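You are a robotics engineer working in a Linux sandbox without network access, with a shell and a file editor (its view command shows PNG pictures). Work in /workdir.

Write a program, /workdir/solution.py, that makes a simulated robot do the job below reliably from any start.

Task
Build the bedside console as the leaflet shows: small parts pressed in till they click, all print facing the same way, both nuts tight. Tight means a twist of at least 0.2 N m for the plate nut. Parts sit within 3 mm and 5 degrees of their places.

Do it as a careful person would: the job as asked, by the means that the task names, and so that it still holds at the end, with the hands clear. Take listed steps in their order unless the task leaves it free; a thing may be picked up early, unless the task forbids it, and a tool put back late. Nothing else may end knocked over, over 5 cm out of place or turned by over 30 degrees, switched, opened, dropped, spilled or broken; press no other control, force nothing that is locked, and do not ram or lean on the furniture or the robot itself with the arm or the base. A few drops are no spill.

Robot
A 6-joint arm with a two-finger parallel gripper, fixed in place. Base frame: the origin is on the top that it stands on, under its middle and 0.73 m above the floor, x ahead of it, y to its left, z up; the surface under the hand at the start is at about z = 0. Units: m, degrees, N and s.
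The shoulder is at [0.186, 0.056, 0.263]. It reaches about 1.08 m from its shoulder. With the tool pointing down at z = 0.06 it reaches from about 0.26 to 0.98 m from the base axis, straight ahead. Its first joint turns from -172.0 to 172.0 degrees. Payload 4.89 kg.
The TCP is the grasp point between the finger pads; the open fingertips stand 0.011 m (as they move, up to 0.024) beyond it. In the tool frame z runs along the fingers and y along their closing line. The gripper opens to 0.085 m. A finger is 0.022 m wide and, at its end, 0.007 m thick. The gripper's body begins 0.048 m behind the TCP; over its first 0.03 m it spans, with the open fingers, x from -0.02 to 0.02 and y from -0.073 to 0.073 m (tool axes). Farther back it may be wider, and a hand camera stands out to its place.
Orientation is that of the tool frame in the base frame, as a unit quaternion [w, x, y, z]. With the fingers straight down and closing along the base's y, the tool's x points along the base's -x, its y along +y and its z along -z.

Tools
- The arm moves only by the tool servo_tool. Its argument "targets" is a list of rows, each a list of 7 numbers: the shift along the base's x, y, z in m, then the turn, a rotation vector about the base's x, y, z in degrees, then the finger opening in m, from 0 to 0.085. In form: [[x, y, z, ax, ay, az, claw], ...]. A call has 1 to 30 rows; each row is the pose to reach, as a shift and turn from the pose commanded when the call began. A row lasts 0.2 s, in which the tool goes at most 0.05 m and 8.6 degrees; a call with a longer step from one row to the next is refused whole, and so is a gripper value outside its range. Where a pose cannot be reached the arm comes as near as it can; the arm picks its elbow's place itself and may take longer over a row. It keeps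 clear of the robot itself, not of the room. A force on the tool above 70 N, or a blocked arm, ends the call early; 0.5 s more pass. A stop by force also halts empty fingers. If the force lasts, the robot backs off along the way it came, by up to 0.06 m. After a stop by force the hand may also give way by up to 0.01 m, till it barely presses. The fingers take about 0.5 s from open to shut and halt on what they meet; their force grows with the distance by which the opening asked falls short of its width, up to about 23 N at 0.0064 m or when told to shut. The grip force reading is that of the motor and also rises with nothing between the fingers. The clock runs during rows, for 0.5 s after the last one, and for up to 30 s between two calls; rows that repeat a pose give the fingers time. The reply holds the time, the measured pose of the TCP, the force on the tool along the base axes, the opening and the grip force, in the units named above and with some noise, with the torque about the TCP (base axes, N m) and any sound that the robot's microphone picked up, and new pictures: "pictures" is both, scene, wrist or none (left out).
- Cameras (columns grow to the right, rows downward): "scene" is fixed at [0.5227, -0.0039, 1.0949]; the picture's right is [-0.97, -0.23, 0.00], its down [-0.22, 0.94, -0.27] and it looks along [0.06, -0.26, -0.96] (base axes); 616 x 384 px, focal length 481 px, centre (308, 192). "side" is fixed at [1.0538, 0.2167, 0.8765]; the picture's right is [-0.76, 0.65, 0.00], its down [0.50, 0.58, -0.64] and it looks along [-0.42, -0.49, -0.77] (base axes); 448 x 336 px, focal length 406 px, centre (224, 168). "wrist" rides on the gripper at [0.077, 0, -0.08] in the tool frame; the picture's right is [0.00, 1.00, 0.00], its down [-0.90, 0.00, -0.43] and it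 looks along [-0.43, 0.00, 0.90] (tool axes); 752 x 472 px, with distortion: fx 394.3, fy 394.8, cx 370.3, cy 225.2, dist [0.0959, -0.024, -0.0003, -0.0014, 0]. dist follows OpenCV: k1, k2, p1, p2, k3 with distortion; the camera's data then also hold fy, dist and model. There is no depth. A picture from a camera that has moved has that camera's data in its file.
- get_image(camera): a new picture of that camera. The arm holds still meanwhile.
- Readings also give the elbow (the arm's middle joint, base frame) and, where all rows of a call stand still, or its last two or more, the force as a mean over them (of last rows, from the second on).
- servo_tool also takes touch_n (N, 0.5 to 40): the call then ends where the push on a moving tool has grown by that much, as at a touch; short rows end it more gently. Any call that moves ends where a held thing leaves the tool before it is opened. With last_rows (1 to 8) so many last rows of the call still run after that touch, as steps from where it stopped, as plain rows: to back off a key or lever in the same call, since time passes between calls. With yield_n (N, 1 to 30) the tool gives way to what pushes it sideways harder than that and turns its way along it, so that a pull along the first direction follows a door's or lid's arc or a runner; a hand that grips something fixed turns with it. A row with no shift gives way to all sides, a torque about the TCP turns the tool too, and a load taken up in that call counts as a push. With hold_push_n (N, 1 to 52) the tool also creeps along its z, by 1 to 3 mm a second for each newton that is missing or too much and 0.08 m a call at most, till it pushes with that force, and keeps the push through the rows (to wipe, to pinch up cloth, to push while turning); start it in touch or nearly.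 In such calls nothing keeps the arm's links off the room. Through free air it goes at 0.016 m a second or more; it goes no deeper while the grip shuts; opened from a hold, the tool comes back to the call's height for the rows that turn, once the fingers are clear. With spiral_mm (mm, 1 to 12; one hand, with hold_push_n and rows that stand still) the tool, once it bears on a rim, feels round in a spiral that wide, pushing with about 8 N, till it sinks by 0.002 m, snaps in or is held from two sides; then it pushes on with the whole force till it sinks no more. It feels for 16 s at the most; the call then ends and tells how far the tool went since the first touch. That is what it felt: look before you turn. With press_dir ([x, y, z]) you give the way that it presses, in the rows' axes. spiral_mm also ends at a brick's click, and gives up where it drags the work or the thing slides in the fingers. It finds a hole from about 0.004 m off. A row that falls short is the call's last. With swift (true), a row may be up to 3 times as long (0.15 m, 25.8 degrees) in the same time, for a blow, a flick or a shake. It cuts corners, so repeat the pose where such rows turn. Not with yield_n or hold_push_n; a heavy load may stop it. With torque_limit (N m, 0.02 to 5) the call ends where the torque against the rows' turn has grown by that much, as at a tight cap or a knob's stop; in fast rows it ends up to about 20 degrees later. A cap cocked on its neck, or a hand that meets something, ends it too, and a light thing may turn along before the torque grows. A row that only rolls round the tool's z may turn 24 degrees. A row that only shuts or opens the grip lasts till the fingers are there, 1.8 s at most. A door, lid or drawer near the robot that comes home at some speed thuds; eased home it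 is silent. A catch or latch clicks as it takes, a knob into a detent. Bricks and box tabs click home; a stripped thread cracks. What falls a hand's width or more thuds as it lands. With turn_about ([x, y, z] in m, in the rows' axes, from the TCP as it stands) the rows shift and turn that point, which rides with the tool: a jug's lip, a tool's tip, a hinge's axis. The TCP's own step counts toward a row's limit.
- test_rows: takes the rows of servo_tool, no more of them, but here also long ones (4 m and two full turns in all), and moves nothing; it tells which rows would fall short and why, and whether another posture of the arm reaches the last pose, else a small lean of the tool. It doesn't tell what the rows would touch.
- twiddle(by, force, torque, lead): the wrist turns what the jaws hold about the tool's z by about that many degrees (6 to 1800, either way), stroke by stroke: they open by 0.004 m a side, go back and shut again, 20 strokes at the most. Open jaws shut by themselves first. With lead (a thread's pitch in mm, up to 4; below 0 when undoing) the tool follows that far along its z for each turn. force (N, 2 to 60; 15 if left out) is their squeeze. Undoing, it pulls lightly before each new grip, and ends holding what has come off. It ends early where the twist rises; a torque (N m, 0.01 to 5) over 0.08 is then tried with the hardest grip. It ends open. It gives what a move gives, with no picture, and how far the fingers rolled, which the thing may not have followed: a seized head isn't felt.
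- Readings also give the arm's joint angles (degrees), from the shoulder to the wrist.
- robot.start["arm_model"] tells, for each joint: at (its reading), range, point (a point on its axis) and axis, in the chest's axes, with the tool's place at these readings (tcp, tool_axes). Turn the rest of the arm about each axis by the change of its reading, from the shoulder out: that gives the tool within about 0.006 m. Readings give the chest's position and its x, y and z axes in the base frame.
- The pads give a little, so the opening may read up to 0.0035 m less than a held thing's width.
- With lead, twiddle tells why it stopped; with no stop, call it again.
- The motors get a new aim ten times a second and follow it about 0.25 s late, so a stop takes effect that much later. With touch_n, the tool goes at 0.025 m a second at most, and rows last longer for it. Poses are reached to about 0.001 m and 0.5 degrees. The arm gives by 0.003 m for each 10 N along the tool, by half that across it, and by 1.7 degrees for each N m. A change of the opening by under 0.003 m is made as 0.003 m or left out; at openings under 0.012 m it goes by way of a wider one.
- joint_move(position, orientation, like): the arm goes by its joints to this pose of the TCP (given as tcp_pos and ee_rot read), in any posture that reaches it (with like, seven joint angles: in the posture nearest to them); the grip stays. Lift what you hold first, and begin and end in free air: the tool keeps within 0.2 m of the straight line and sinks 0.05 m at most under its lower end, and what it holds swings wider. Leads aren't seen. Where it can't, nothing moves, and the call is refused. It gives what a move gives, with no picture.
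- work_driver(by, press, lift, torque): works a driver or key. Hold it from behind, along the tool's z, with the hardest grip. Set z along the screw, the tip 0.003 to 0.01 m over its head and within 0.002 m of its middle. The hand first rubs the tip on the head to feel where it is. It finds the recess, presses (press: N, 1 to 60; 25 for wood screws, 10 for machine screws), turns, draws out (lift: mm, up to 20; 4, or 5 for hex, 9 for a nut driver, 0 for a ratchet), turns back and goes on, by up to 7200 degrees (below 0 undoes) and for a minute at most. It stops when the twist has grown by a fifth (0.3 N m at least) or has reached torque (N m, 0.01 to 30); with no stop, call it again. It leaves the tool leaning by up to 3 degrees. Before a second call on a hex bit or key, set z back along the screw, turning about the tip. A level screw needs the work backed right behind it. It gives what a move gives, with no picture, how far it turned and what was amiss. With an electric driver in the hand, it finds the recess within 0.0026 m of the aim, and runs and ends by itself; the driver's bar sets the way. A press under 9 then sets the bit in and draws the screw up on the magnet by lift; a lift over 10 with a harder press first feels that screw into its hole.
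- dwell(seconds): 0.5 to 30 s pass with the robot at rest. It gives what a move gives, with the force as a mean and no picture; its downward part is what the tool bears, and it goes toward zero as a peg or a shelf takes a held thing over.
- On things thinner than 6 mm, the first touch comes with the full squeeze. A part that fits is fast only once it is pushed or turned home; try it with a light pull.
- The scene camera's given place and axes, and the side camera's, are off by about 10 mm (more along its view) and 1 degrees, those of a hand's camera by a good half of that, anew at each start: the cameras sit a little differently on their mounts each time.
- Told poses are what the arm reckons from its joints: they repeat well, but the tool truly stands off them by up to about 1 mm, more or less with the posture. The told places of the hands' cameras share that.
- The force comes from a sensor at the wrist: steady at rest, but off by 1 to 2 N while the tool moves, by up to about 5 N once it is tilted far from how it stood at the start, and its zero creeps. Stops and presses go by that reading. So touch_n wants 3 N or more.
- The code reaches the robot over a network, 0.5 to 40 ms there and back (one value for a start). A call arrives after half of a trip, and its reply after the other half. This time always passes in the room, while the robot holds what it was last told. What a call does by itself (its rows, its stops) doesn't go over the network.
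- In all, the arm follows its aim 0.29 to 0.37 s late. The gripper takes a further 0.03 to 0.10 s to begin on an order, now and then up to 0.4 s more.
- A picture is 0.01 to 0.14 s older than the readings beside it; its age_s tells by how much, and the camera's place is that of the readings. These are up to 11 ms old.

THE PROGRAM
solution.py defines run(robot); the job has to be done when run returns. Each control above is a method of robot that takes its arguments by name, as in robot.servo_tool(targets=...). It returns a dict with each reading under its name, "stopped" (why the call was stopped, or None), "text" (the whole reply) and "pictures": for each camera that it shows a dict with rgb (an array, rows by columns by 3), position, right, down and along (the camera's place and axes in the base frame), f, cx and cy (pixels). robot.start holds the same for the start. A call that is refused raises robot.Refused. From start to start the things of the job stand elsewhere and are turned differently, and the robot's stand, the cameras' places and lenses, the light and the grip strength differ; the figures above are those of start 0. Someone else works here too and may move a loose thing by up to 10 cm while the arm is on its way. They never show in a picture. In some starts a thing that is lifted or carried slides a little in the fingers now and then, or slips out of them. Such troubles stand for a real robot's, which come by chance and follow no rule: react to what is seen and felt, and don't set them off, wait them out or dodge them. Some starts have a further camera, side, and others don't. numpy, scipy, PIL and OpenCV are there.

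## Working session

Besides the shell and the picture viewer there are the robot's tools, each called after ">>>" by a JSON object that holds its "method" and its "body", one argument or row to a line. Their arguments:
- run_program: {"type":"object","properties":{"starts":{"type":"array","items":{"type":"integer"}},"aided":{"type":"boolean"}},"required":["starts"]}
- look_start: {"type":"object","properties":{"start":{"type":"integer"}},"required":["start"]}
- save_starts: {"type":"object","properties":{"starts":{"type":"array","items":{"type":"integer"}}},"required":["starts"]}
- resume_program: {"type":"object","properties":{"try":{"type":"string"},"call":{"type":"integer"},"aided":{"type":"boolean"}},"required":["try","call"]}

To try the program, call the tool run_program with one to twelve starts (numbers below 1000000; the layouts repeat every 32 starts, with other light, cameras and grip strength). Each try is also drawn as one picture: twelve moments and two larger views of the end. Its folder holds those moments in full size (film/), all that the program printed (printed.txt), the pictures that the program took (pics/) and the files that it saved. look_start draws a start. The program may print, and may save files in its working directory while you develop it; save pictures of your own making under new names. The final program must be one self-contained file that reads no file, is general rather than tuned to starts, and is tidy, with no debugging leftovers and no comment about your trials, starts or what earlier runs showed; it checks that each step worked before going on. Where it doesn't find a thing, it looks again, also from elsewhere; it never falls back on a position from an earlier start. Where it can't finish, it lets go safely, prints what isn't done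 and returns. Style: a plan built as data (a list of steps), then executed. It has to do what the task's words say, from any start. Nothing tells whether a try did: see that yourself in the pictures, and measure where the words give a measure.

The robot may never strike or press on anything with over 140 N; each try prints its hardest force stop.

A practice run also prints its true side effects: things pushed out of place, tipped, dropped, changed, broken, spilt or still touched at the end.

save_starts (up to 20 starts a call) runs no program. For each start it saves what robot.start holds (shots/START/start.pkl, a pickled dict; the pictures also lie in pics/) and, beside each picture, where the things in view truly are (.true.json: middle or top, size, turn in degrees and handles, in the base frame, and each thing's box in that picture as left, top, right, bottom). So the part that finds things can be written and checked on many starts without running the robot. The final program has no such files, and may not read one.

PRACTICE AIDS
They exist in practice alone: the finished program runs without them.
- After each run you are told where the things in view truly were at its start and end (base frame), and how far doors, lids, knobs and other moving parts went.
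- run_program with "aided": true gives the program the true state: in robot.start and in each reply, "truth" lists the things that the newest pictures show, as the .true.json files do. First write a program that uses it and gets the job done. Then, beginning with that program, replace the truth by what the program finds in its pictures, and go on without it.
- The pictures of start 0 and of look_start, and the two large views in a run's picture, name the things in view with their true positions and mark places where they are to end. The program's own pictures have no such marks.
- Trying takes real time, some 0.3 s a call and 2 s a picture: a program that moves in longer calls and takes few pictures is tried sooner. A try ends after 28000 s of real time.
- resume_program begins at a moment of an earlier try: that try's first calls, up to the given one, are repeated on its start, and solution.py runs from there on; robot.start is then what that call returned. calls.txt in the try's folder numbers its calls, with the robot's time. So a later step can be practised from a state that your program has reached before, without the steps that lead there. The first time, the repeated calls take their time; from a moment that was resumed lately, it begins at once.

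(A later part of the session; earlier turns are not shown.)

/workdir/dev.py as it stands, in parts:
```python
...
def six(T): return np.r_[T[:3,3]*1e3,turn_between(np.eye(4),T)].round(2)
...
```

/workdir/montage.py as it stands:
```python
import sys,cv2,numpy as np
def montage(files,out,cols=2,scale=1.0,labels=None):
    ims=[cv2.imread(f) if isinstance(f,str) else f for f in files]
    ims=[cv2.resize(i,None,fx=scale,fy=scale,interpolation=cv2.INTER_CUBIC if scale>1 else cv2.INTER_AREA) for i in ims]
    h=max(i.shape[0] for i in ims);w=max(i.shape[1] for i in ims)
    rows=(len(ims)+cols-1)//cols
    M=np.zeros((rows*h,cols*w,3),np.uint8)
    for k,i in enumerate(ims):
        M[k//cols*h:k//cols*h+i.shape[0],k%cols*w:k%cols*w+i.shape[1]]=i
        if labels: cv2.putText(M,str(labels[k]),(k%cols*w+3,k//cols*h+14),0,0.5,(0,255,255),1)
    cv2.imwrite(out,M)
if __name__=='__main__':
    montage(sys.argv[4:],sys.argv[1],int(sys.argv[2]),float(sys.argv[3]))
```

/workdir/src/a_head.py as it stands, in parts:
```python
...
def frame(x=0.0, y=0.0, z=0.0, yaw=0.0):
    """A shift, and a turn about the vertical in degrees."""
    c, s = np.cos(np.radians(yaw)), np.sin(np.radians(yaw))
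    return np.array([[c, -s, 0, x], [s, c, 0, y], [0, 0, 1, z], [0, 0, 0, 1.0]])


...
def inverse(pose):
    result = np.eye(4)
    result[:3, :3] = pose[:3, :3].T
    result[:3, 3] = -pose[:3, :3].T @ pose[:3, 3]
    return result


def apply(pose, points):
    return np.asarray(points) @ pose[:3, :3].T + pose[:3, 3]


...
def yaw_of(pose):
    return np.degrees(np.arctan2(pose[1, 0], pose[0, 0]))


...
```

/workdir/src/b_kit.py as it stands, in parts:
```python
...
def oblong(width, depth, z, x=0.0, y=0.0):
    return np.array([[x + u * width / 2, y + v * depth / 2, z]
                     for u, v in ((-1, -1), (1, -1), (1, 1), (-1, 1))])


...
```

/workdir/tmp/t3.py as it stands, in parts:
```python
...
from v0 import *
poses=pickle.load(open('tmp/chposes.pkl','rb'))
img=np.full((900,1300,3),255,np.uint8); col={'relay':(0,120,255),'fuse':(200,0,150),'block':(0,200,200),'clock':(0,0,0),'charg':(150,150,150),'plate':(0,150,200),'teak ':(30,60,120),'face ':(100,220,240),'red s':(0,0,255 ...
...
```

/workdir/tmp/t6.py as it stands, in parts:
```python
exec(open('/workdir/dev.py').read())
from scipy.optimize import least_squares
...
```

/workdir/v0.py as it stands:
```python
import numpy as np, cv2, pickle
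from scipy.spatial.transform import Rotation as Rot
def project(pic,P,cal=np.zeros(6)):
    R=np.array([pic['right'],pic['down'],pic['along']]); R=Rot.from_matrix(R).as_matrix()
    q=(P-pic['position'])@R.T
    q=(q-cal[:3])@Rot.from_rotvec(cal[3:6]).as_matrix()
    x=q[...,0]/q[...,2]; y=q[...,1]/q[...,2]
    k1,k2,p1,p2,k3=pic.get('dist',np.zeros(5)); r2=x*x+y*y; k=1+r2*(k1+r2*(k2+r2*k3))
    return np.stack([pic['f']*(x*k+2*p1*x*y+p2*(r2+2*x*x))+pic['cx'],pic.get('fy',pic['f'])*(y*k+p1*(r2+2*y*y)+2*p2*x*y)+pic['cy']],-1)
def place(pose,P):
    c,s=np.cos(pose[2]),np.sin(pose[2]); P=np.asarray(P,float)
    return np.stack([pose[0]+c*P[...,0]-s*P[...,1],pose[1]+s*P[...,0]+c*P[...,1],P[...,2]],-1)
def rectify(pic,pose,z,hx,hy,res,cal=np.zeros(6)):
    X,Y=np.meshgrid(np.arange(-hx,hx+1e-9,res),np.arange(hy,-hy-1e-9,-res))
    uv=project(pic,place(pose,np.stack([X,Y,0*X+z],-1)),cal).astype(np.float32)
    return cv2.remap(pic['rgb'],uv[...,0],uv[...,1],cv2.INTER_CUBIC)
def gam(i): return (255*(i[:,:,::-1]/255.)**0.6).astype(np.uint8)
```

```bash
cd /workdir; cat body.py; cat tmp/t4.py | head -60; python3 -c "
import json;d=json.load(open('shots/0/pics/000_scene.true.json'));print(type(d));print(json.dumps(d)[:3000])"
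```

```text
import time
def run(robot):
    a=Arm(robot); t0=time.time()
    cam=robot.start['pictures']['side']
    c=np.array([0.86,-0.02,0.40])
    a.to(np.array([0.7,-0.1,0.36]),-40)
    for yaw,g in ((-40,0.085),(50,0.085),(50,0.036),(-130,0.036)):
        a.to(np.array([0.80,-0.08,0.36]),yaw,g,hold=2); t1=time.time()
        for c in ('side','scene'):
            r=robot.get_image(camera=c); r['tag']=c; OUT.append(r); 
        print('pics',time.time()-t1,r['text'][:300],list(r))
    for yaw in (0,-90):
        a.move([0.6,-0.2,0.55],tl(yaw,0),0.036)
        a.move([0.6,-0.2,0.68],tl(yaw,0)if 0 else Rz(-90)*Rot.from_euler('y',-75,degrees=True)*Rz(yaw)*DOWN,0.036,hold=2)
        r=robot.get_image(camera='scene'); r['tag']='scene'; OUT.append(r)
    a.move([0.6,-0.2,0.5],tl(0)); a.sync()
    rng=np.random.default_rng(0)
    for k in range(5):
        p=np.array([0.6,-0.25,0.1])+rng.uniform(-1,1,3)*[0.15,0.08,0.02]; R=tl(rng.uniform(-60,60)); t1=time.time(); c0=a.last['clock']
        a.move(p,R); print('move',time.time()-t1,a.last['clock']-c0)
        for j in range(4):
            e=np.array(a.last['tcp_pos'])-p; er=(rot_of(a.last)*R.inv()).as_rotvec(degrees=True); print(k,j,(e*1e3).round(1),er.round(2),round(a.last['clock']-c0,1))
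            if j==0: a.move()
            elif j<3: a.sync(); a.move(p,R,hold=1)
    print(robot.test_rows(targets=[[0.6,0,0,0,0,0,0.05]]))
    print(time.time()-t0,a.last['clock'])
    pickle.dump(OUT,open('out.pkl','wb'))
import sys,json,time; sys.path.insert(0,'/workdir')
from v0 import *
from montage import montage
pose,cal,g,V=pickle.load(open('tmp/geo.pkl','rb'))
o=pickle.load(open('runs/005_start0/out.pkl','rb')); o4=pickle.load(open('runs/004_start0/out.pkl','rb'))
T={}
for t in o[0]['truth']: T.setdefault(t['name'],t)
def tp(n): t=T[n]; return [t['centre'][0]+0.001,t['centre'][1],np.radians(t['yaw'])]
def grid(im,hx,hy,res):
    im=gam(im).copy()
    for v in range(-60,61,5):
        x=round((v*1e-3+hx)/res); y=round((hy-v*1e-3)/res); L=12 if v%10==0 else 5
        cv2.line(im,(x,0),(x,L),(0,255,255)); cv2.line(im,(0,y),(L,y),(0,255,255))
        if v%10==0: cv2.putText(im,str(v),(x-8,24),0,0.35,(0,255,255)); cv2.putText(im,str(v),(14,y+3),0,0.35,(0,255,255))
    return im
def side(r,n,ax,sg,off):
    A,Z=np.meshgrid(np.arange(-0.035,0.03501,0.0002),np.arange(0.055,-0.01501,-0.0002)); P=np.zeros(A.shape+(3,)); P[...,1-ax]=A;P[...,2]=Z;P[...,ax]=sg*off
    p=r['pictures']['wrist']; uv=project(p,place(tp(n),P),cal).astype(np.float32); return grid(cv2.remap(p['rgb'],uv[...,0],uv[...,1],cv2.INTER_CUBIC),0.035,0.055,0.0002)
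def top(r,n,z): return grid(rectify(r['pictures']['wrist'],tp(n),z,0.035,0.035,0.0002,cal),0.035,0.035,0.0002)
def auto(r,n):
    p=tp(n); e=r['pictures']['wrist']['position'][:2]-p[:2]; c,s=np.cos(p[2]),np.sin(p[2]); e=np.array([c*e[0]+s*e[1],-s*e[0]+c*e[1]]); ax=int(np.argmax(np.abs(e))); print(n,ax,np.sign(e[ax])); return side(r,n,ax,np.sign(e[ax]),T[n]['size'][ax]/2)
ims=[top(o[29],'block battery',0.018),top(o4[7],'clock module',0.035),top(o4[6],'charging module',0.036),top(o[14],'red switch',0.035),top(o[18],'white switch',0.035),
top(o[10],'dimmer module',0.032),top(o[12],'dimmer cap',0.017),top(o[24],'plate nut',0.014),top(o[22],'fuse',0.023),top(o4[5],'relay',0.024),
auto(o4[7],'clock module'),auto(o4[6],'charging module'),auto(o[17],'blue switch'),auto(o[4],'white switch'),auto(o[11],'dimmer module'),auto(o[23],'fuse'),auto(o4[5],'relay'),auto(o[13],'dimmer cap'),auto(o[25],'plate nut'),auto(o[21],'green switch')]
montage(ims,'tmp/m1.png',5,1.1)
im=gam(rectify(o4[13]['pictures']['wrist'],tp('face plate'),0.003,0.16,0.075,0.0002,cal)).copy()
for v in range(-150,151,10):
    x=round((v*1e-3+0.16)/0.0002); y=round((0.075-v*1e-3)/0.0002); cv2.line(im,(x,0),(x,12),(0,0,255)); cv2.line(im,(0,y),(12,y),(0,0,255)); cv2.putText(im,str(v),(x-8,24),0,0.35,(0,0,255)); cv2.putText(im,str(v),(14,y+3),0,0.35,(0,0,255))
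cv2.imwrite('tmp/m2.png',im)
<class 'dict'>
{"time_s": 0.0, "things": [{"name": "teak surround", "centre": [0.869, -0.359, 0.013], "size": [0.3, 0.136, 0.026], "yaw": -90.0, "tilt": 0, "foot_top_z": [0.0, 0.026], "box": [164, 83, 256, 213]}, {"name": "face plate", "centre": [0.338, -0.335, 0.012], "size": [0.3, 0.136, 0.024], "yaw": -90.0, "tilt": 0, "foot_top_z": [0.0, 0.024], "box": [388, 140, 468, 276]}, {"name": "block battery", "centre": [0.974, -0.419, 0.009], "size": [0.046, 0.026, 0.018], "yaw": -74.0, "tilt": 0, "foot_top_z": [0.0, 0.018], "box": [172, 105, 184, 125]}, {"name": "relay", "centre": [0.451, -0.442, 0.012], "size": [0.019, 0.028, 0.024], "yaw": -49.0, "tilt": 0, "foot_top_z": [0.0, 0.024], "box": [383, 144, 398, 158]}, {"name": "relay", "centre": [0.578, -0.427, 0.012], "size": [0.019, 0.028, 0.024], "yaw": 91.0, "tilt": 0, "foot_top_z": [0.0, 0.024], "box": [330, 139, 343, 152]}, {"name": "fuse", "centre": [0.892, -0.162, 0.012], "size": [0.019, 0.009, 0.023], "yaw": -121.0, "tilt": 0, "foot_top_z": [0.0, 0.023], "box": [173, 218, 183, 228]}, {"name": "clock module", "centre": [0.691, -0.455, 0.018], "size": [0.06, 0.032, 0.036], "yaw": -42.0, "tilt": 0, "foot_top_z": [0.0, 0.036], "box": [281, 109, 306, 140]}, {"name": "charging module", "centre": [0.577, -0.473, 0.018], "size": [0.022, 0.032, 0.036], "yaw": -7.0, "tilt": 0, "foot_top_z": [0.0, 0.036], "box": [335, 117, 349, 137]}, {"name": "dimmer module", "centre": [0.38, -0.118, 0.022], "size": [0.036, 0.036, 0.044], "yaw": 133.0, "tilt": 0, "foot_top_z": [0.0, 0.044], "box": [383, 282, 408, 305]}, {"name": "white switch", "centre": [0.59, -0.209, 0.019], "size": [0.022, 0.036, 0.038], "yaw": -146.0, "tilt": 0, "foot_top_z": [0.0, 0.038], "box": [304, 222, 318, 242]}, {"name": "blue switch", "centre":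 [0.538, -0.141, 0.019], "size": [0.022, 0.036, 0.038], "yaw": 63.0, "tilt": 0, "foot_top_z": [0.0, 0.038], "box": [318, 257, 337, 276]}, {"name": "red switch", "centre": [0.459, -0.083, 0.019], "size": [0.022, 0.036, 0.038], "yaw": -126.0, "tilt": 0, "foot_top_z": [0.0, 0.038], "box": [347, 291, 367, 311]}, {"name": "green switch", "centre": [0.816, -0.147, 0.019], "size": [0.022, 0.036, 0.038], "yaw": 47.0, "tilt": 0, "foot_top_z": [0.0, 0.038], "box": [198, 226, 217, 246]}, {"name": "dimmer cap", "centre": [0.444, -0.153, 0.009], "size": [0.03, 0.03, 0.017], "yaw": 151.0, "tilt": 0, "foot_top_z": [0.0, 0.017], "box": [362, 264, 377, 278]}, {"name": "plate nut", "centre": [0.278, -0.102, 0.01], "size": [0.027, 0.027, 0.02], "yaw": 81.0, "tilt": 0, "foot_top_z": [0.0, 0.02], "box": [433, 306, 447, 319]}, {"name": "plate nut", "centre": [0.21, -0.449, 0.01], "size": [0.027, 0.027, 0.02], "yaw": -39.0, "tilt": 0, "foot_top_z": [0.0, 0.02], "box": [486, 165, 499, 177]}]}
```

```bash
cd /workdir; cut -c1-520 runs/006_start0/printed.txt | tail -42; cat runs/006_start0/solution.py | sed -n '35,100p'; python3 - <<'E'
import pickle
o=pickle.load(open('/workdir/runs/006_start0/out.pkl','rb'))
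for i,r in enumerate(o):
    print(i,r.get('tag'),[(t['name'],t['centre'],t['foot_top_z']) for t in r.get('truth',[]) if t['name'] in('fuse',) or 'chass' in t['name']])
E
```

```text
push8 CMD [ 0.5003 -0.2972  0.0588] clock: 61.5 | tcp_pos: [0.5003, -0.2971, 0.0573] | ee_rot: [0.003, 1.0, -0.001, -0.002] | contact_force: [-4.6, -2.5, 7.5] | mean force: [-4.38, -1.81, 6.02] | torque: [0.1, 0.15, -0.01] | grip_width: 0.0088 | grasp_force: 22.9
push14 CMD [ 0.5003 -0.2971  0.0573] clock: 63.6 | tcp_pos: [0.5004, -0.2972, 0.0548] | ee_rot: [0.003, 1.0, -0.001, -0.002] | contact_force: [-5.6, -1.4, 12.6] | mean force: [-5.84, -0.45, 11.28] | torque: [0.13, 0.18, -0.01] | grip_width: 0.0088 | grasp_force: 22.5
push20 CMD [ 0.5004 -0.2972  0.0548] clock: 65.8 | tcp_pos: [0.5006, -0.297, 0.0505] | ee_rot: [0.003, 1.0, -0.001, -0.002] | contact_force: [-7.4, -0.2, 21.1] | mean force: [-6.44, -0.02, 16.69] | torque: [0.17, 0.15, -0.01] | grip_width: 0.0088 | grasp_force: 22.7 | heard: snap
push26 CMD [ 0.5006 -0.297   0.0505] clock: 67.9 | tcp_pos: [0.5006, -0.2971, 0.0504] | ee_rot: [0.003, 1.0, -0.001, -0.002] | contact_force: [-7.7, 0.5, 24.0] | mean force: [-8.02, 1.27, 25.03] | torque: [0.16, 0.19, -0.02] | grip_width: 0.0088 | grasp_force: 22.8
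open CMD [ 0.5006 -0.2971  0.0504] clock: 70.2 | tcp_pos: [0.5006, -0.297, 0.0506] | ee_rot: [0.003, 1.0, -0.001, -0.003] | contact_force: [0.1, -0.7, 0.5] | mean force: [-0.08, -0.89, 0.54] | torque: [0.11, 0.01, -0.01] | grip_width: 0.0211 | grasp_force: 0.1
up CMD [ 0.5013 -0.2967  0.11  ] clock: 71.5 | tcp_pos: [0.5021, -0.296, 0.101] | ee_rot: [-0.001, 1.0, -0.001, -0.002] | contact_force: [0.2, -0.3, 0.1] | torque: [0.06, 0.04, -0.05] | grip_width: 0.0211 | grasp_force: 0.0
above CMD [ 0.459 -0.083  0.11 ] clock: 73.7 | tcp_pos: [0.4593, -0.0819, 0.1012] | ee_rot: [-0.002, 0.89, 0.456, -0.001] | contact_force: [0.4, -0.5, 0.1] | torque: [0.09, 0.03, -0.01] | grip_width: 0.0519 | grasp_force: 0.0
down CMD [ 0.459  -0.083   0.0367] clock: 75.4 | tcp_pos: [0.4596, -0.0825, 0.0271] | ee_rot: [-0.005, 0.89, 0.456, 0.0] | contact_force: [-0.5, -0.4, 0.8] | torque: [0.07, -0.06, -0.01] | grip_width: 0.0519 | grasp_force: 0.2
shut CMD [ 0.459  -0.083   0.0367] clock: 76.7 | tcp_pos: [0.4596, -0.0824, 0.0273] | ee_rot: [-0.005, 0.89, 0.456, 0.0] | contact_force: [0.0, -0.4, -0.3] | mean force: [-0.38, -0.37, 0.47] | torque: [0.07, 0.0, -0.03] | grip_width: 0.0361 | grasp_force: 22.9
lifted CMD [ 0.459 -0.083  0.11 ] clock: 77.8 | tcp_pos: [0.4598, -0.0827, 0.1004] | ee_rot: [-0.005, 0.89, 0.456, 0.0] | contact_force: [0.3, -0.5, -0.4] | torque: [0.08, 0.05, -0.02] | grip_width: 0.0361 | grasp_force: 22.5
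over CMD [ 0.6303 -0.2967  0.0647] clock: 81.5 | tcp_pos: [0.6307, -0.2963, 0.0554] | ee_rot: [-0.005, 1.0, 0.002, 0.0] | contact_force: [0.3, -0.8, 0.5] | torque: [0.1, 0.05, 0.0] | grip_width: 0.0361 | grasp_force: 22.6
touch CMD [ 0.6303 -0.2967  0.0467] clock: 83.6 | tcp_pos: [0.6305, -0.297, 0.0514] | ee_rot: [-0.004, 1.0, 0.001, 0.0] | contact_force: [0.5, -1.6, 0.7] | torque: [0.06, 0.06, -0.01] | grip_width: 0.0361 | grasp_force: 22.8 | stopped in row 8: the force on the tool changed by as much as was asked; the commanded pose now lies on the row's line, as far along as the tool got
push8 CMD [ 0.6305 -0.297   0.0514] clock: 85.7 | tcp_pos: [0.6307, -0.2971, 0.0499] | ee_rot: [-0.004, 1.0, 0.001, -0.001] | contact_force: [-3.9, -3.3, 6.5] | mean force: [-3.27, -3.56, 5.87] | torque: [0.07, 0.08, -0.01] | grip_width: 0.0361 | grasp_force: 22.9
push14 CMD [ 0.6307 -0.2971  0.0499] clock: 87.8 | tcp_pos: [0.6306, -0.2972, 0.0473] | ee_rot: [-0.003, 1.0, 0.001, -0.001] | contact_force: [-7.0, -1.3, 14.2] | mean force: [-6.01, -2.21, 11.57] | torque: [0.08, 0.07, -0.01] | grip_width: 0.0361 | grasp_force: 22.7
push20 CMD [ 0.6306 -0.2972  0.0473] clock: 90.0 | tcp_pos: [0.6306, -0.2971, 0.0471] | ee_rot: [-0.001, 1.0, 0.001, -0.001] | contact_force: [-9.2, 0.7, 21.4] | mean force: [-8.69, -0.02, 19.18] | torque: [0.03, 0.13, -0.04] | grip_width: 0.0361 | grasp_force: 22.6
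push26 CMD [ 0.6306 -0.2971  0.0471] clock: 92.1 | tcp_pos: [0.6306, -0.2971, 0.0471] | ee_rot: [-0.001, 1.0, 0.001, -0.001] | contact_force: [-10.6, 1.3, 26.4] | mean force: [-10.55, 1.29, 25.28] | torque: [0.14, 0.17, -0.02] | grip_width: 0.0361 | grasp_force: 22.7
open CMD [ 0.6306 -0.2971  0.0471] clock: 94.4 | tcp_pos: [0.6306, -0.2971, 0.0472] | ee_rot: [-0.001, 1.0, 0.001, -0.001] | contact_force: [0.0, -1.2, 0.5] | mean force: [-0.33, -1.09, 0.62] | torque: [0.17, -0.02, -0.01] | grip_width: 0.048 | grasp_force: 0.1
up CMD [ 0.6303 -0.2967  0.11  ] clock: 96.0 | tcp_pos: [0.6306, -0.2955, 0.099] | ee_rot: [-0.002, 1.0, 0.001, 0.003] | contact_force: [0.4, -0.5, -0.1] | torque: [0.07, 0.05, -0.02] | grip_width: 0.048 | grasp_force: 0.1
above CMD [ 0.451 -0.442  0.11 ] clock: 100.1 | tcp_pos: [0.4516, -0.4411, 0.0988] | ee_rot: [-0.005, 0.415, 0.91, -0.001] | contact_force: [0.3, -0.5, -0.4] | torque: [0.09, 0.05, -0.03] | grip_width: 0.044 | grasp_force: 0.0
down CMD [ 0.451  -0.442   0.0344] clock: 101.8 | tcp_pos: [0.4515, -0.4405, 0.0235] | ee_rot: [-0.005, 0.415, 0.91, -0.001] | contact_force: [-0.8, 0.2, -0.2] | torque: [-0.04, -0.11, -0.01] | grip_width: 0.044 | grasp_force: 0.2
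shut CMD [ 0.451  -0.442   0.0344] clock: 103.7 | tcp_pos: [0.4516, -0.4406, 0.024] | ee_rot: [-0.005, 0.415, 0.91, -0.001] | contact_force: [-0.7, -0.3, 2.5] | mean force: [-0.74, 0.28, 2.15] | torque: [0.04, -0.03, -0.01] | grip_width: 0.0279 | grasp_force: 22.7
lifted CMD [ 0.451 -0.442  0.11 ] clock: 104.8 | tcp_pos: [0.4515, -0.4402, 0.0986] | ee_rot: [-0.005, 0.415, 0.91, -0.001] | contact_force: [-0.2, 0.1, -0.5] | torque: [-0.01, -0.04, -0.04] | grip_width: 0.0279 | grasp_force: 22.6
over CMD [ 0.5453 -0.3647  0.0624] clock: 110.4 | tcp_pos: [0.5459, -0.3637, 0.0517] | ee_rot: [-0.004, 1.0, 0.001, 0.002] | contact_force: [0.3, -1.2, 0.1] | torque: [0.17, 0.04, 0.0] | grip_width: 0.0279 | grasp_force: 22.6
touch CMD [ 0.5453 -0.3647  0.0444] clock: 112.2 | tcp_pos: [0.546, -0.3635, 0.048] | ee_rot: [-0.003, 1.0, 0.001, 0.002] | contact_force: [-0.2, -0.6, 0.8] | torque: [0.07, -0.02, -0.01] | grip_width: 0.0279 | grasp_force: 23.0 | stopped in row 6: the force on the tool changed by as much as was asked; the commanded pose now lies on the row's line, as far along as the tool got
push8 CMD [ 0.546  -0.3635  0.048 ] clock: 114.4 | tcp_pos: [0.546, -0.3635, 0.0479] | ee_rot: [-0.002, 1.0, 0.001, 0.002] | contact_force: [-2.4, 1.9, 8.0] | mean force: [-1.9, 1.73, 7.08] | torque: [0.0, -0.03, -0.02] | grip_width: 0.0279 | grasp_force: 22.7
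push14 CMD [ 0.546  -0.3635  0.0479] clock: 116.5 | tcp_pos: [0.546, -0.3634, 0.0478] | ee_rot: [-0.001, 1.0, 0.001, 0.002] | contact_force: [-4.1, 4.1, 15.3] | mean force: [-3.61, 3.75, 13.37] | torque: [-0.03, 0.04, -0.02] | grip_width: 0.0279 | grasp_force: 22.6
push20 CMD [ 0.546  -0.3634  0.0478] clock: 118.6 | tcp_pos: [0.546, -0.3634, 0.0478] | ee_rot: [0.0, 1.0, 0.001, 0.003] | contact_force: [-5.2, 5.9, 19.9] | mean force: [-5.16, 5.59, 19.17] | torque: [-0.1, 0.05, -0.03] | grip_width: 0.0279 | grasp_force: 23.0
push26 CMD [ 0.546  -0.3634  0.0478] clock: 120.7 | tcp_pos: [0.546, -0.3634, 0.0477] | ee_rot: [0.001, 1.0, 0.001, 0.003] | contact_force: [-7.4, 7.7, 27.5] | mean force: [-6.75, 7.25, 25.36] | torque: [-0.09, 0.02, -0.05] | grip_width: 0.0279 | grasp_force: 23.3
open CMD [ 0.546  -0.3634  0.0477] clock: 123.1 | tcp_pos: [0.546, -0.3634, 0.0478] | ee_rot: [0.001, 1.0, 0.001, 0.003] | contact_force: [-0.2, -0.6, 0.5] | mean force: [-0.04, -0.53, 0.46] | torque: [0.08, -0.04, 0.0] | grip_width: 0.0405 | grasp_force: 0.0
up CMD [ 0.5453 -0.3647  0.11  ] clock: 124.6 | tcp_pos: [0.5455, -0.3651, 0.0994] | ee_rot: [-0.003, 1.0, 0.0, 0.002] | contact_force: [0.3, -0.3, 0.7] | torque: [0.05, 0.04, -0.03] | grip_width: 0.0405 | grasp_force: 0.1
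above CMD [ 0.38  -0.118  0.11 ] clock: 128.7 | tcp_pos: [0.3799, -0.1182, 0.0996] | ee_rot: [0.0, 0.401, 0.916, -0.001] | contact_force: [0.6, -0.9, 0.0] | torque: [0.15, 0.08, -0.01] | grip_width: 0.0524 | grasp_force: 0.1
down CMD [ 0.38   -0.118   0.0367] clock: 130.4 | tcp_pos: [0.3794, -0.118, 0.0257] | ee_rot: [0.0, 0.401, 0.916, -0.004] | contact_force: [0.0, -0.9, 0.7] | torque: [0.14, -0.02, -0.01] | grip_width: 0.0524 | grasp_force: 0.1
shut CMD [ 0.38   -0.118   0.0367] clock: 132.3 | tcp_pos: [0.3794, -0.1179, 0.0259] | ee_rot: [0.001, 0.401, 0.916, -0.003] | contact_force: [-0.3, -0.8, 0.2] | mean force: [-0.22, -0.69, 0.76] | torque: [0.14, -0.06, 0.0] | grip_width: 0.0361 | grasp_force: 22.9
lifted CMD [ 0.38  -0.118  0.11 ] clock: 133.4 | tcp_pos: [0.3799, -0.1182, 0.0991] | ee_rot: [0.001, 0.401, 0.916, -0.003] | contact_force: [0.2, -1.1, -0.1] | torque: [0.17, 0.03, -0.03] | grip_width: 0.0361 | grasp_force: 22.5
over CMD [ 0.5473 -0.2967  0.0647] clock: 136.8 | tcp_pos: [0.547, -0.2968, 0.0542] | ee_rot: [0.0, 0.002, 1.0, -0.004] | contact_force: [-0.2, -0.7, 0.0] | torque: [0.12, -0.03, -0.01] | grip_width: 0.0361 | grasp_force: 22.7
touch CMD [ 0.5473 -0.2967  0.0467] clock: 138.7 | tcp_pos: [0.546, -0.297, 0.0494] | ee_rot: [-0.002, 0.002, 1.0, -0.003] | contact_force: [-2.7, -0.8, 0.0] | torque: [0.09, 0.1, -0.01] | grip_width: 0.0361 | grasp_force: 22.5 | stopped in row 7: the force on the tool changed by as much as was asked; the commanded pose now lies on the row's line, as far along as the tool got
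push8 CMD [ 0.546  -0.297   0.0494] clock: 140.8 | tcp_pos: [0.5458, -0.2972, 0.0476] | ee_rot: [-0.001, 0.002, 1.0, -0.004] | contact_force: [-4.7, 0.4, 5.7] | mean force: [-4.7, 0.16, 5.71] | torque: [0.05, 0.02, 0.01] | grip_width: 0.0361 | grasp_force: 22.9
push14 CMD [ 0.5458 -0.2972  0.0476] clock: 142.9 | tcp_pos: [0.5458, -0.2973, 0.0473] | ee_rot: [0.0, 0.002, 1.0, -0.003] | contact_force: [-6.6, 1.4, 13.3] | mean force: [-6.35, 1.37, 12.46] | torque: [0.18, 0.03, 0.0] | grip_width: 0.0361 | grasp_force: 22.3
push20 CMD [ 0.5458 -0.2973  0.0473] clock: 145.1 | tcp_pos: [0.5459, -0.2974, 0.0472] | ee_rot: [0.0, 0.002, 1.0, -0.002] | contact_force: [-8.0, 2.5, 19.1] | mean force: [-7.88, 2.45, 18.72] | torque: [0.3, 0.06, 0.03] | grip_width: 0.0361 | grasp_force: 22.3
push26 CMD [ 0.5459 -0.2974  0.0472] clock: 147.2 | tcp_pos: [0.5459, -0.2974, 0.0472] | ee_rot: [0.0, 0.002, 1.0, -0.002] | contact_force: [-9.2, 3.8, 24.0] | mean force: [-9.31, 3.7, 24.57] | torque: [0.21, 0.05, 0.12] | grip_width: 0.0361 | grasp_force: 23.0
open CMD [ 0.5459 -0.2974  0.0472] clock: 149.5 | tcp_pos: [0.5458, -0.2973, 0.0476] | ee_rot: [0.0, 0.002, 1.0, -0.002] | contact_force: [0.2, -0.4, -0.2] | mean force: [0.11, -0.41, 0.14] | torque: [0.07, 0.02, 0.0] | grip_width: 0.048 | grasp_force: 0.0
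up CMD [ 0.5473 -0.2967  0.11  ] clock: 151.1 | tcp_pos: [0.5485, -0.2963, 0.1005] | ee_rot: [0.0, 0.002, 1.0, -0.002] | contact_force: [0.0, -0.8, -0.4] | torque: [0.13, -0.02, -0.02] | grip_width: 0.048 | grasp_force: 0.1
def run(robot):
    a=Arm(robot)
    T=robot.start['truth']; T=T['things'] if isinstance(T,dict) else T
    print(T[0])
    a.to(np.array([0.68,-0.1,0.1]),0)
    for g in (0.085,0.07,0.055,0.04,0.025,0.012,0.0):
        a.move([0.68,-0.1,0.035],g=g,hold=4,tag='up',pictures='wrist')
        a.move([0.68,-0.1,0.0],step=0.002,touch_n=4,tag='touch%g'%g)
        a.move(hold=2,tag='still')
    a.move([0.68,-0.1,0.1])
    for name,S,grip,dy in (('fuse',(100,-33),0.011,0.009),('red switch',(-29,-33),0.014,0.036),('relay',(56,35),0.011,0.028),('dimmer module',(54,-33),0.014,0.036)):
        t=[t for t in T if t['name']==name][0]; c=np.array(t['centre'][:2]); yaw=t['yaw']; k=0
        while not -130<yaw<=50: yaw=(yaw+180+180)%360-180; k=1
        z=grip+tip(dy); ty=0 if k==1 else -180
        a.to(np.r_[c,0.11],yaw,dy+0.016,pictures='wrist',tag='above')
        a.move(np.r_[c,z],step=0.02,hold=1,tag='down',pictures='wrist')
        a.move(g=0,tag='shut')
        a.move(np.r_[c,0.11],tag='lifted',pictures='wrist')
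        s=CH-np.array(S)*1e-3
        a.to(np.r_[s,0.11],ty)
        a.move(np.r_[s,z+0.028],step=0.02,hold=1,tag='over',pictures='both')
        a.move(np.r_[s,z+0.010],step=0.001,touch_n=4,tag='touch')
        for n in (8,14,20,26):
            a.move(hold=6,hold_push_n=n,tag='push%d'%n)
        a.move(g=dy+0.012,hold=2,tag='open')
        a.move(np.r_[s,0.11],step=0.02,tag='up',pictures='wrist')
    pickle.dump(OUT,open('out.pkl','wb'))
0 up [('fuse', [0.892, -0.162, 0.012], [0.0, 0.023])]
1 up [('fuse', [0.892, -0.162, 0.012], [0.0, 0.023])]
2 up [('fuse', [0.892, -0.162, 0.012], [0.0, 0.023])]
3 up [('fuse', [0.892, -0.162, 0.012], [0.0, 0.023])]
4 up [('fuse', [0.892, -0.162, 0.012], [0.0, 0.023])]
5 up [('fuse', [0.892, -0.162, 0.012], [0.0, 0.023])]
6 up [('fuse', [0.892, -0.162, 0.012], [0.0, 0.023])]
7 above [('fuse', [0.892, -0.162, 0.012], [0.0, 0.023])]
8 down [('fuse', [0.892, -0.162, 0.012], [0.0, 0.023])]
9 lifted [('fuse', [0.892, -0.162, 0.086], [0.074, 0.097])]
10 over [('fuse', [0.501, -0.296, 0.039], [0.028, 0.051])]
11 up [('fuse', [0.5, -0.297, 0.027], [0.016, 0.039])]
12 above [('fuse', [0.5, -0.297, 0.027], [0.016, 0.039])]
13 down [('fuse', [0.5, -0.297, 0.027], [0.016, 0.039])]
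14 lifted [('fuse', [0.5, -0.297, 0.027], [0.016, 0.039])]
15 over [('fuse', [0.5, -0.297, 0.027], [0.016, 0.039])]
16 up [('fuse', [0.5, -0.297, 0.027], [0.016, 0.039])]
17 above [('fuse', [0.5, -0.297, 0.027], [0.016, 0.039])]
18 down [('fuse', [0.5, -0.297, 0.027], [0.016, 0.039])]
19 lifted [('fuse', [0.5, -0.297, 0.027], [0.016, 0.039])]
20 over [('fuse', [0.5, -0.297, 0.027], [0.016, 0.039])]
21 up [('fuse', [0.5, -0.297, 0.027], [0.016, 0.039])]
22 above [('fuse', [0.5, -0.297, 0.027], [0.016, 0.039])]
23 down [('fuse', [0.5, -0.297, 0.027], [0.016, 0.039])]
24 lifted [('fuse', [0.5, -0.297, 0.027], [0.016, 0.039])]
25 over [('fuse', [0.5, -0.297, 0.027], [0.016, 0.039])]
26 up [('fuse', [0.5, -0.297, 0.027], [0.016, 0.039])]
```

```bash
cd /workdir; df -h . | tail -1; sed -i 's/^DECK, RIM_TOP, STUD_TOP, STUD_X = .*/DECK, RIM_TOP, STUD_TOP, STUD_X = 16.0, 24.3, 57.0, 126.5/' src/b_kit.py; python3 tmp/t5.py | head -4; python3 tmp/t6.py | grep -v '^ *\[' | tail -10
cat > tmp/t7.py <<'E'
exec(open('/workdir/dev.py').read())
cp=pickle.load(open('tmp/chposes.pkl','rb'))
im=np.full((1100,1500,3),255,np.uint8)
def px(p): return np.round(np.c_[p[...,0].ravel()*1000+650,550-p[...,1].ravel()*1000]).astype(np.int32)
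names=set()
for k in range(32):
    c=cp[k]; C=frame(c[0],c[1],0,np.degrees(c[2])); I=inverse(C); seen={}
    for f in glob.glob(f'shots/{k}/pics/*.true.json'):
        for t in json.load(open(f))['things']: seen[(t['name'],tuple(t['centre']))]=t
    for t in seen.values():
        names.add(t['name'])
        P=I@frame(*t['centre'][:2],0,t.get('yaw',0)); w,d=t['size'][:2]
        if 'leaf' in t['name']: print(k,six(P)[:2],round(yaw_of(P)),t['size'],t['centre'][2],t['tilt'])
        col=(0,0,255) if w<0.1 else (200,200,200) if 'leaf' not in t['name'] else (255,0,0)
        cv2.polylines(im,[px(apply(P,oblong(w,d,0)))],True,col,1)
    b=px(apply(I,[[0.06,0,0]]))[0]; cv2.putText(im,str(k),tuple(b.tolist()),0,0.5,(0,120,0),2)
cv2.polylines(im,[px(oblong(0.3,0.136,0))],True,(0,0,0),2)
for v in np.arange(-0.6,0.81,0.1): cv2.putText(im,'%.1f'%v,(int(v*1000+640),15),0,0.4,0); cv2.putText(im,'%.1f'%v,(0,int(553-v*1000)),0,0.4,0)
print(names); cv2.imwrite('tmp/m1.png',im)
E
python3 tmp/t7.py
```

```text
/dev/vda        252G  1.7G   80G   2% /
[0.73 0.7  0.7  0.73 0.76 0.76] [ 601.46 -329.77   -0.63] -179.85815615056003 [ 2.68  5.89 -6.05  0.16  0.09 -0.01] 0.9125950017845635 0.7912075519561768
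[0.73 0.7  0.76] [ 601.45 -329.84   -0.44] 179.99727929166366 [ 3.16  5.78 -6.19  0.13 -0.02  0.11] 0.9077199992057425 0.28371334075927734
[0.66 0.74 0.68] [ 601.46 -329.74   -0.17] -179.79679514574477 [ 2.55  6.58 -6.55  0.25  0.1  -0.05] 0.8609548899179666 0.29201722145080566
[0.73 0.66 0.51 0.7  0.7  0.74 0.73 0.76 0.68 0.76] [ 601.46 -329.76   -0.6 ] -179.77058153018254 [ 2.5   6.   -6.17  0.18  0.13 -0.08] 0.8923733062723527 0.9637556076049805
block battery 4 [44.45 24.21 16.89]
relay 5 [18.34 27.69 18.59 27.34 21.99  4.77]
fuse 6 [18.39  8.56 21.66]
dimmer cap 9 [29.51 30.05 14.68 20.25 17.07]
plate nut 3 [26.49 13.84 21.27 14.14]
dimmer module 7 [36.38 36.39 30.02]
clock module 6 [60.47 32.11 33.08 50.77 19.53 34.78  2.46]
charging module 8 [22.04 32.77 33.35]
teak surround 5 [299.94 135.98  24.96 280.91 116.78]
face plate 6 [299.64 135.76   2.64   2.3 ]
{'fuse', 'clock module', 'dimmer cap', 'dimmer module', 'plate nut', 'white switch', 'green switch', 'blue switch', 'relay', 'face plate', 'charging module', 'red switch', 'block battery', 'teak surround'}
```

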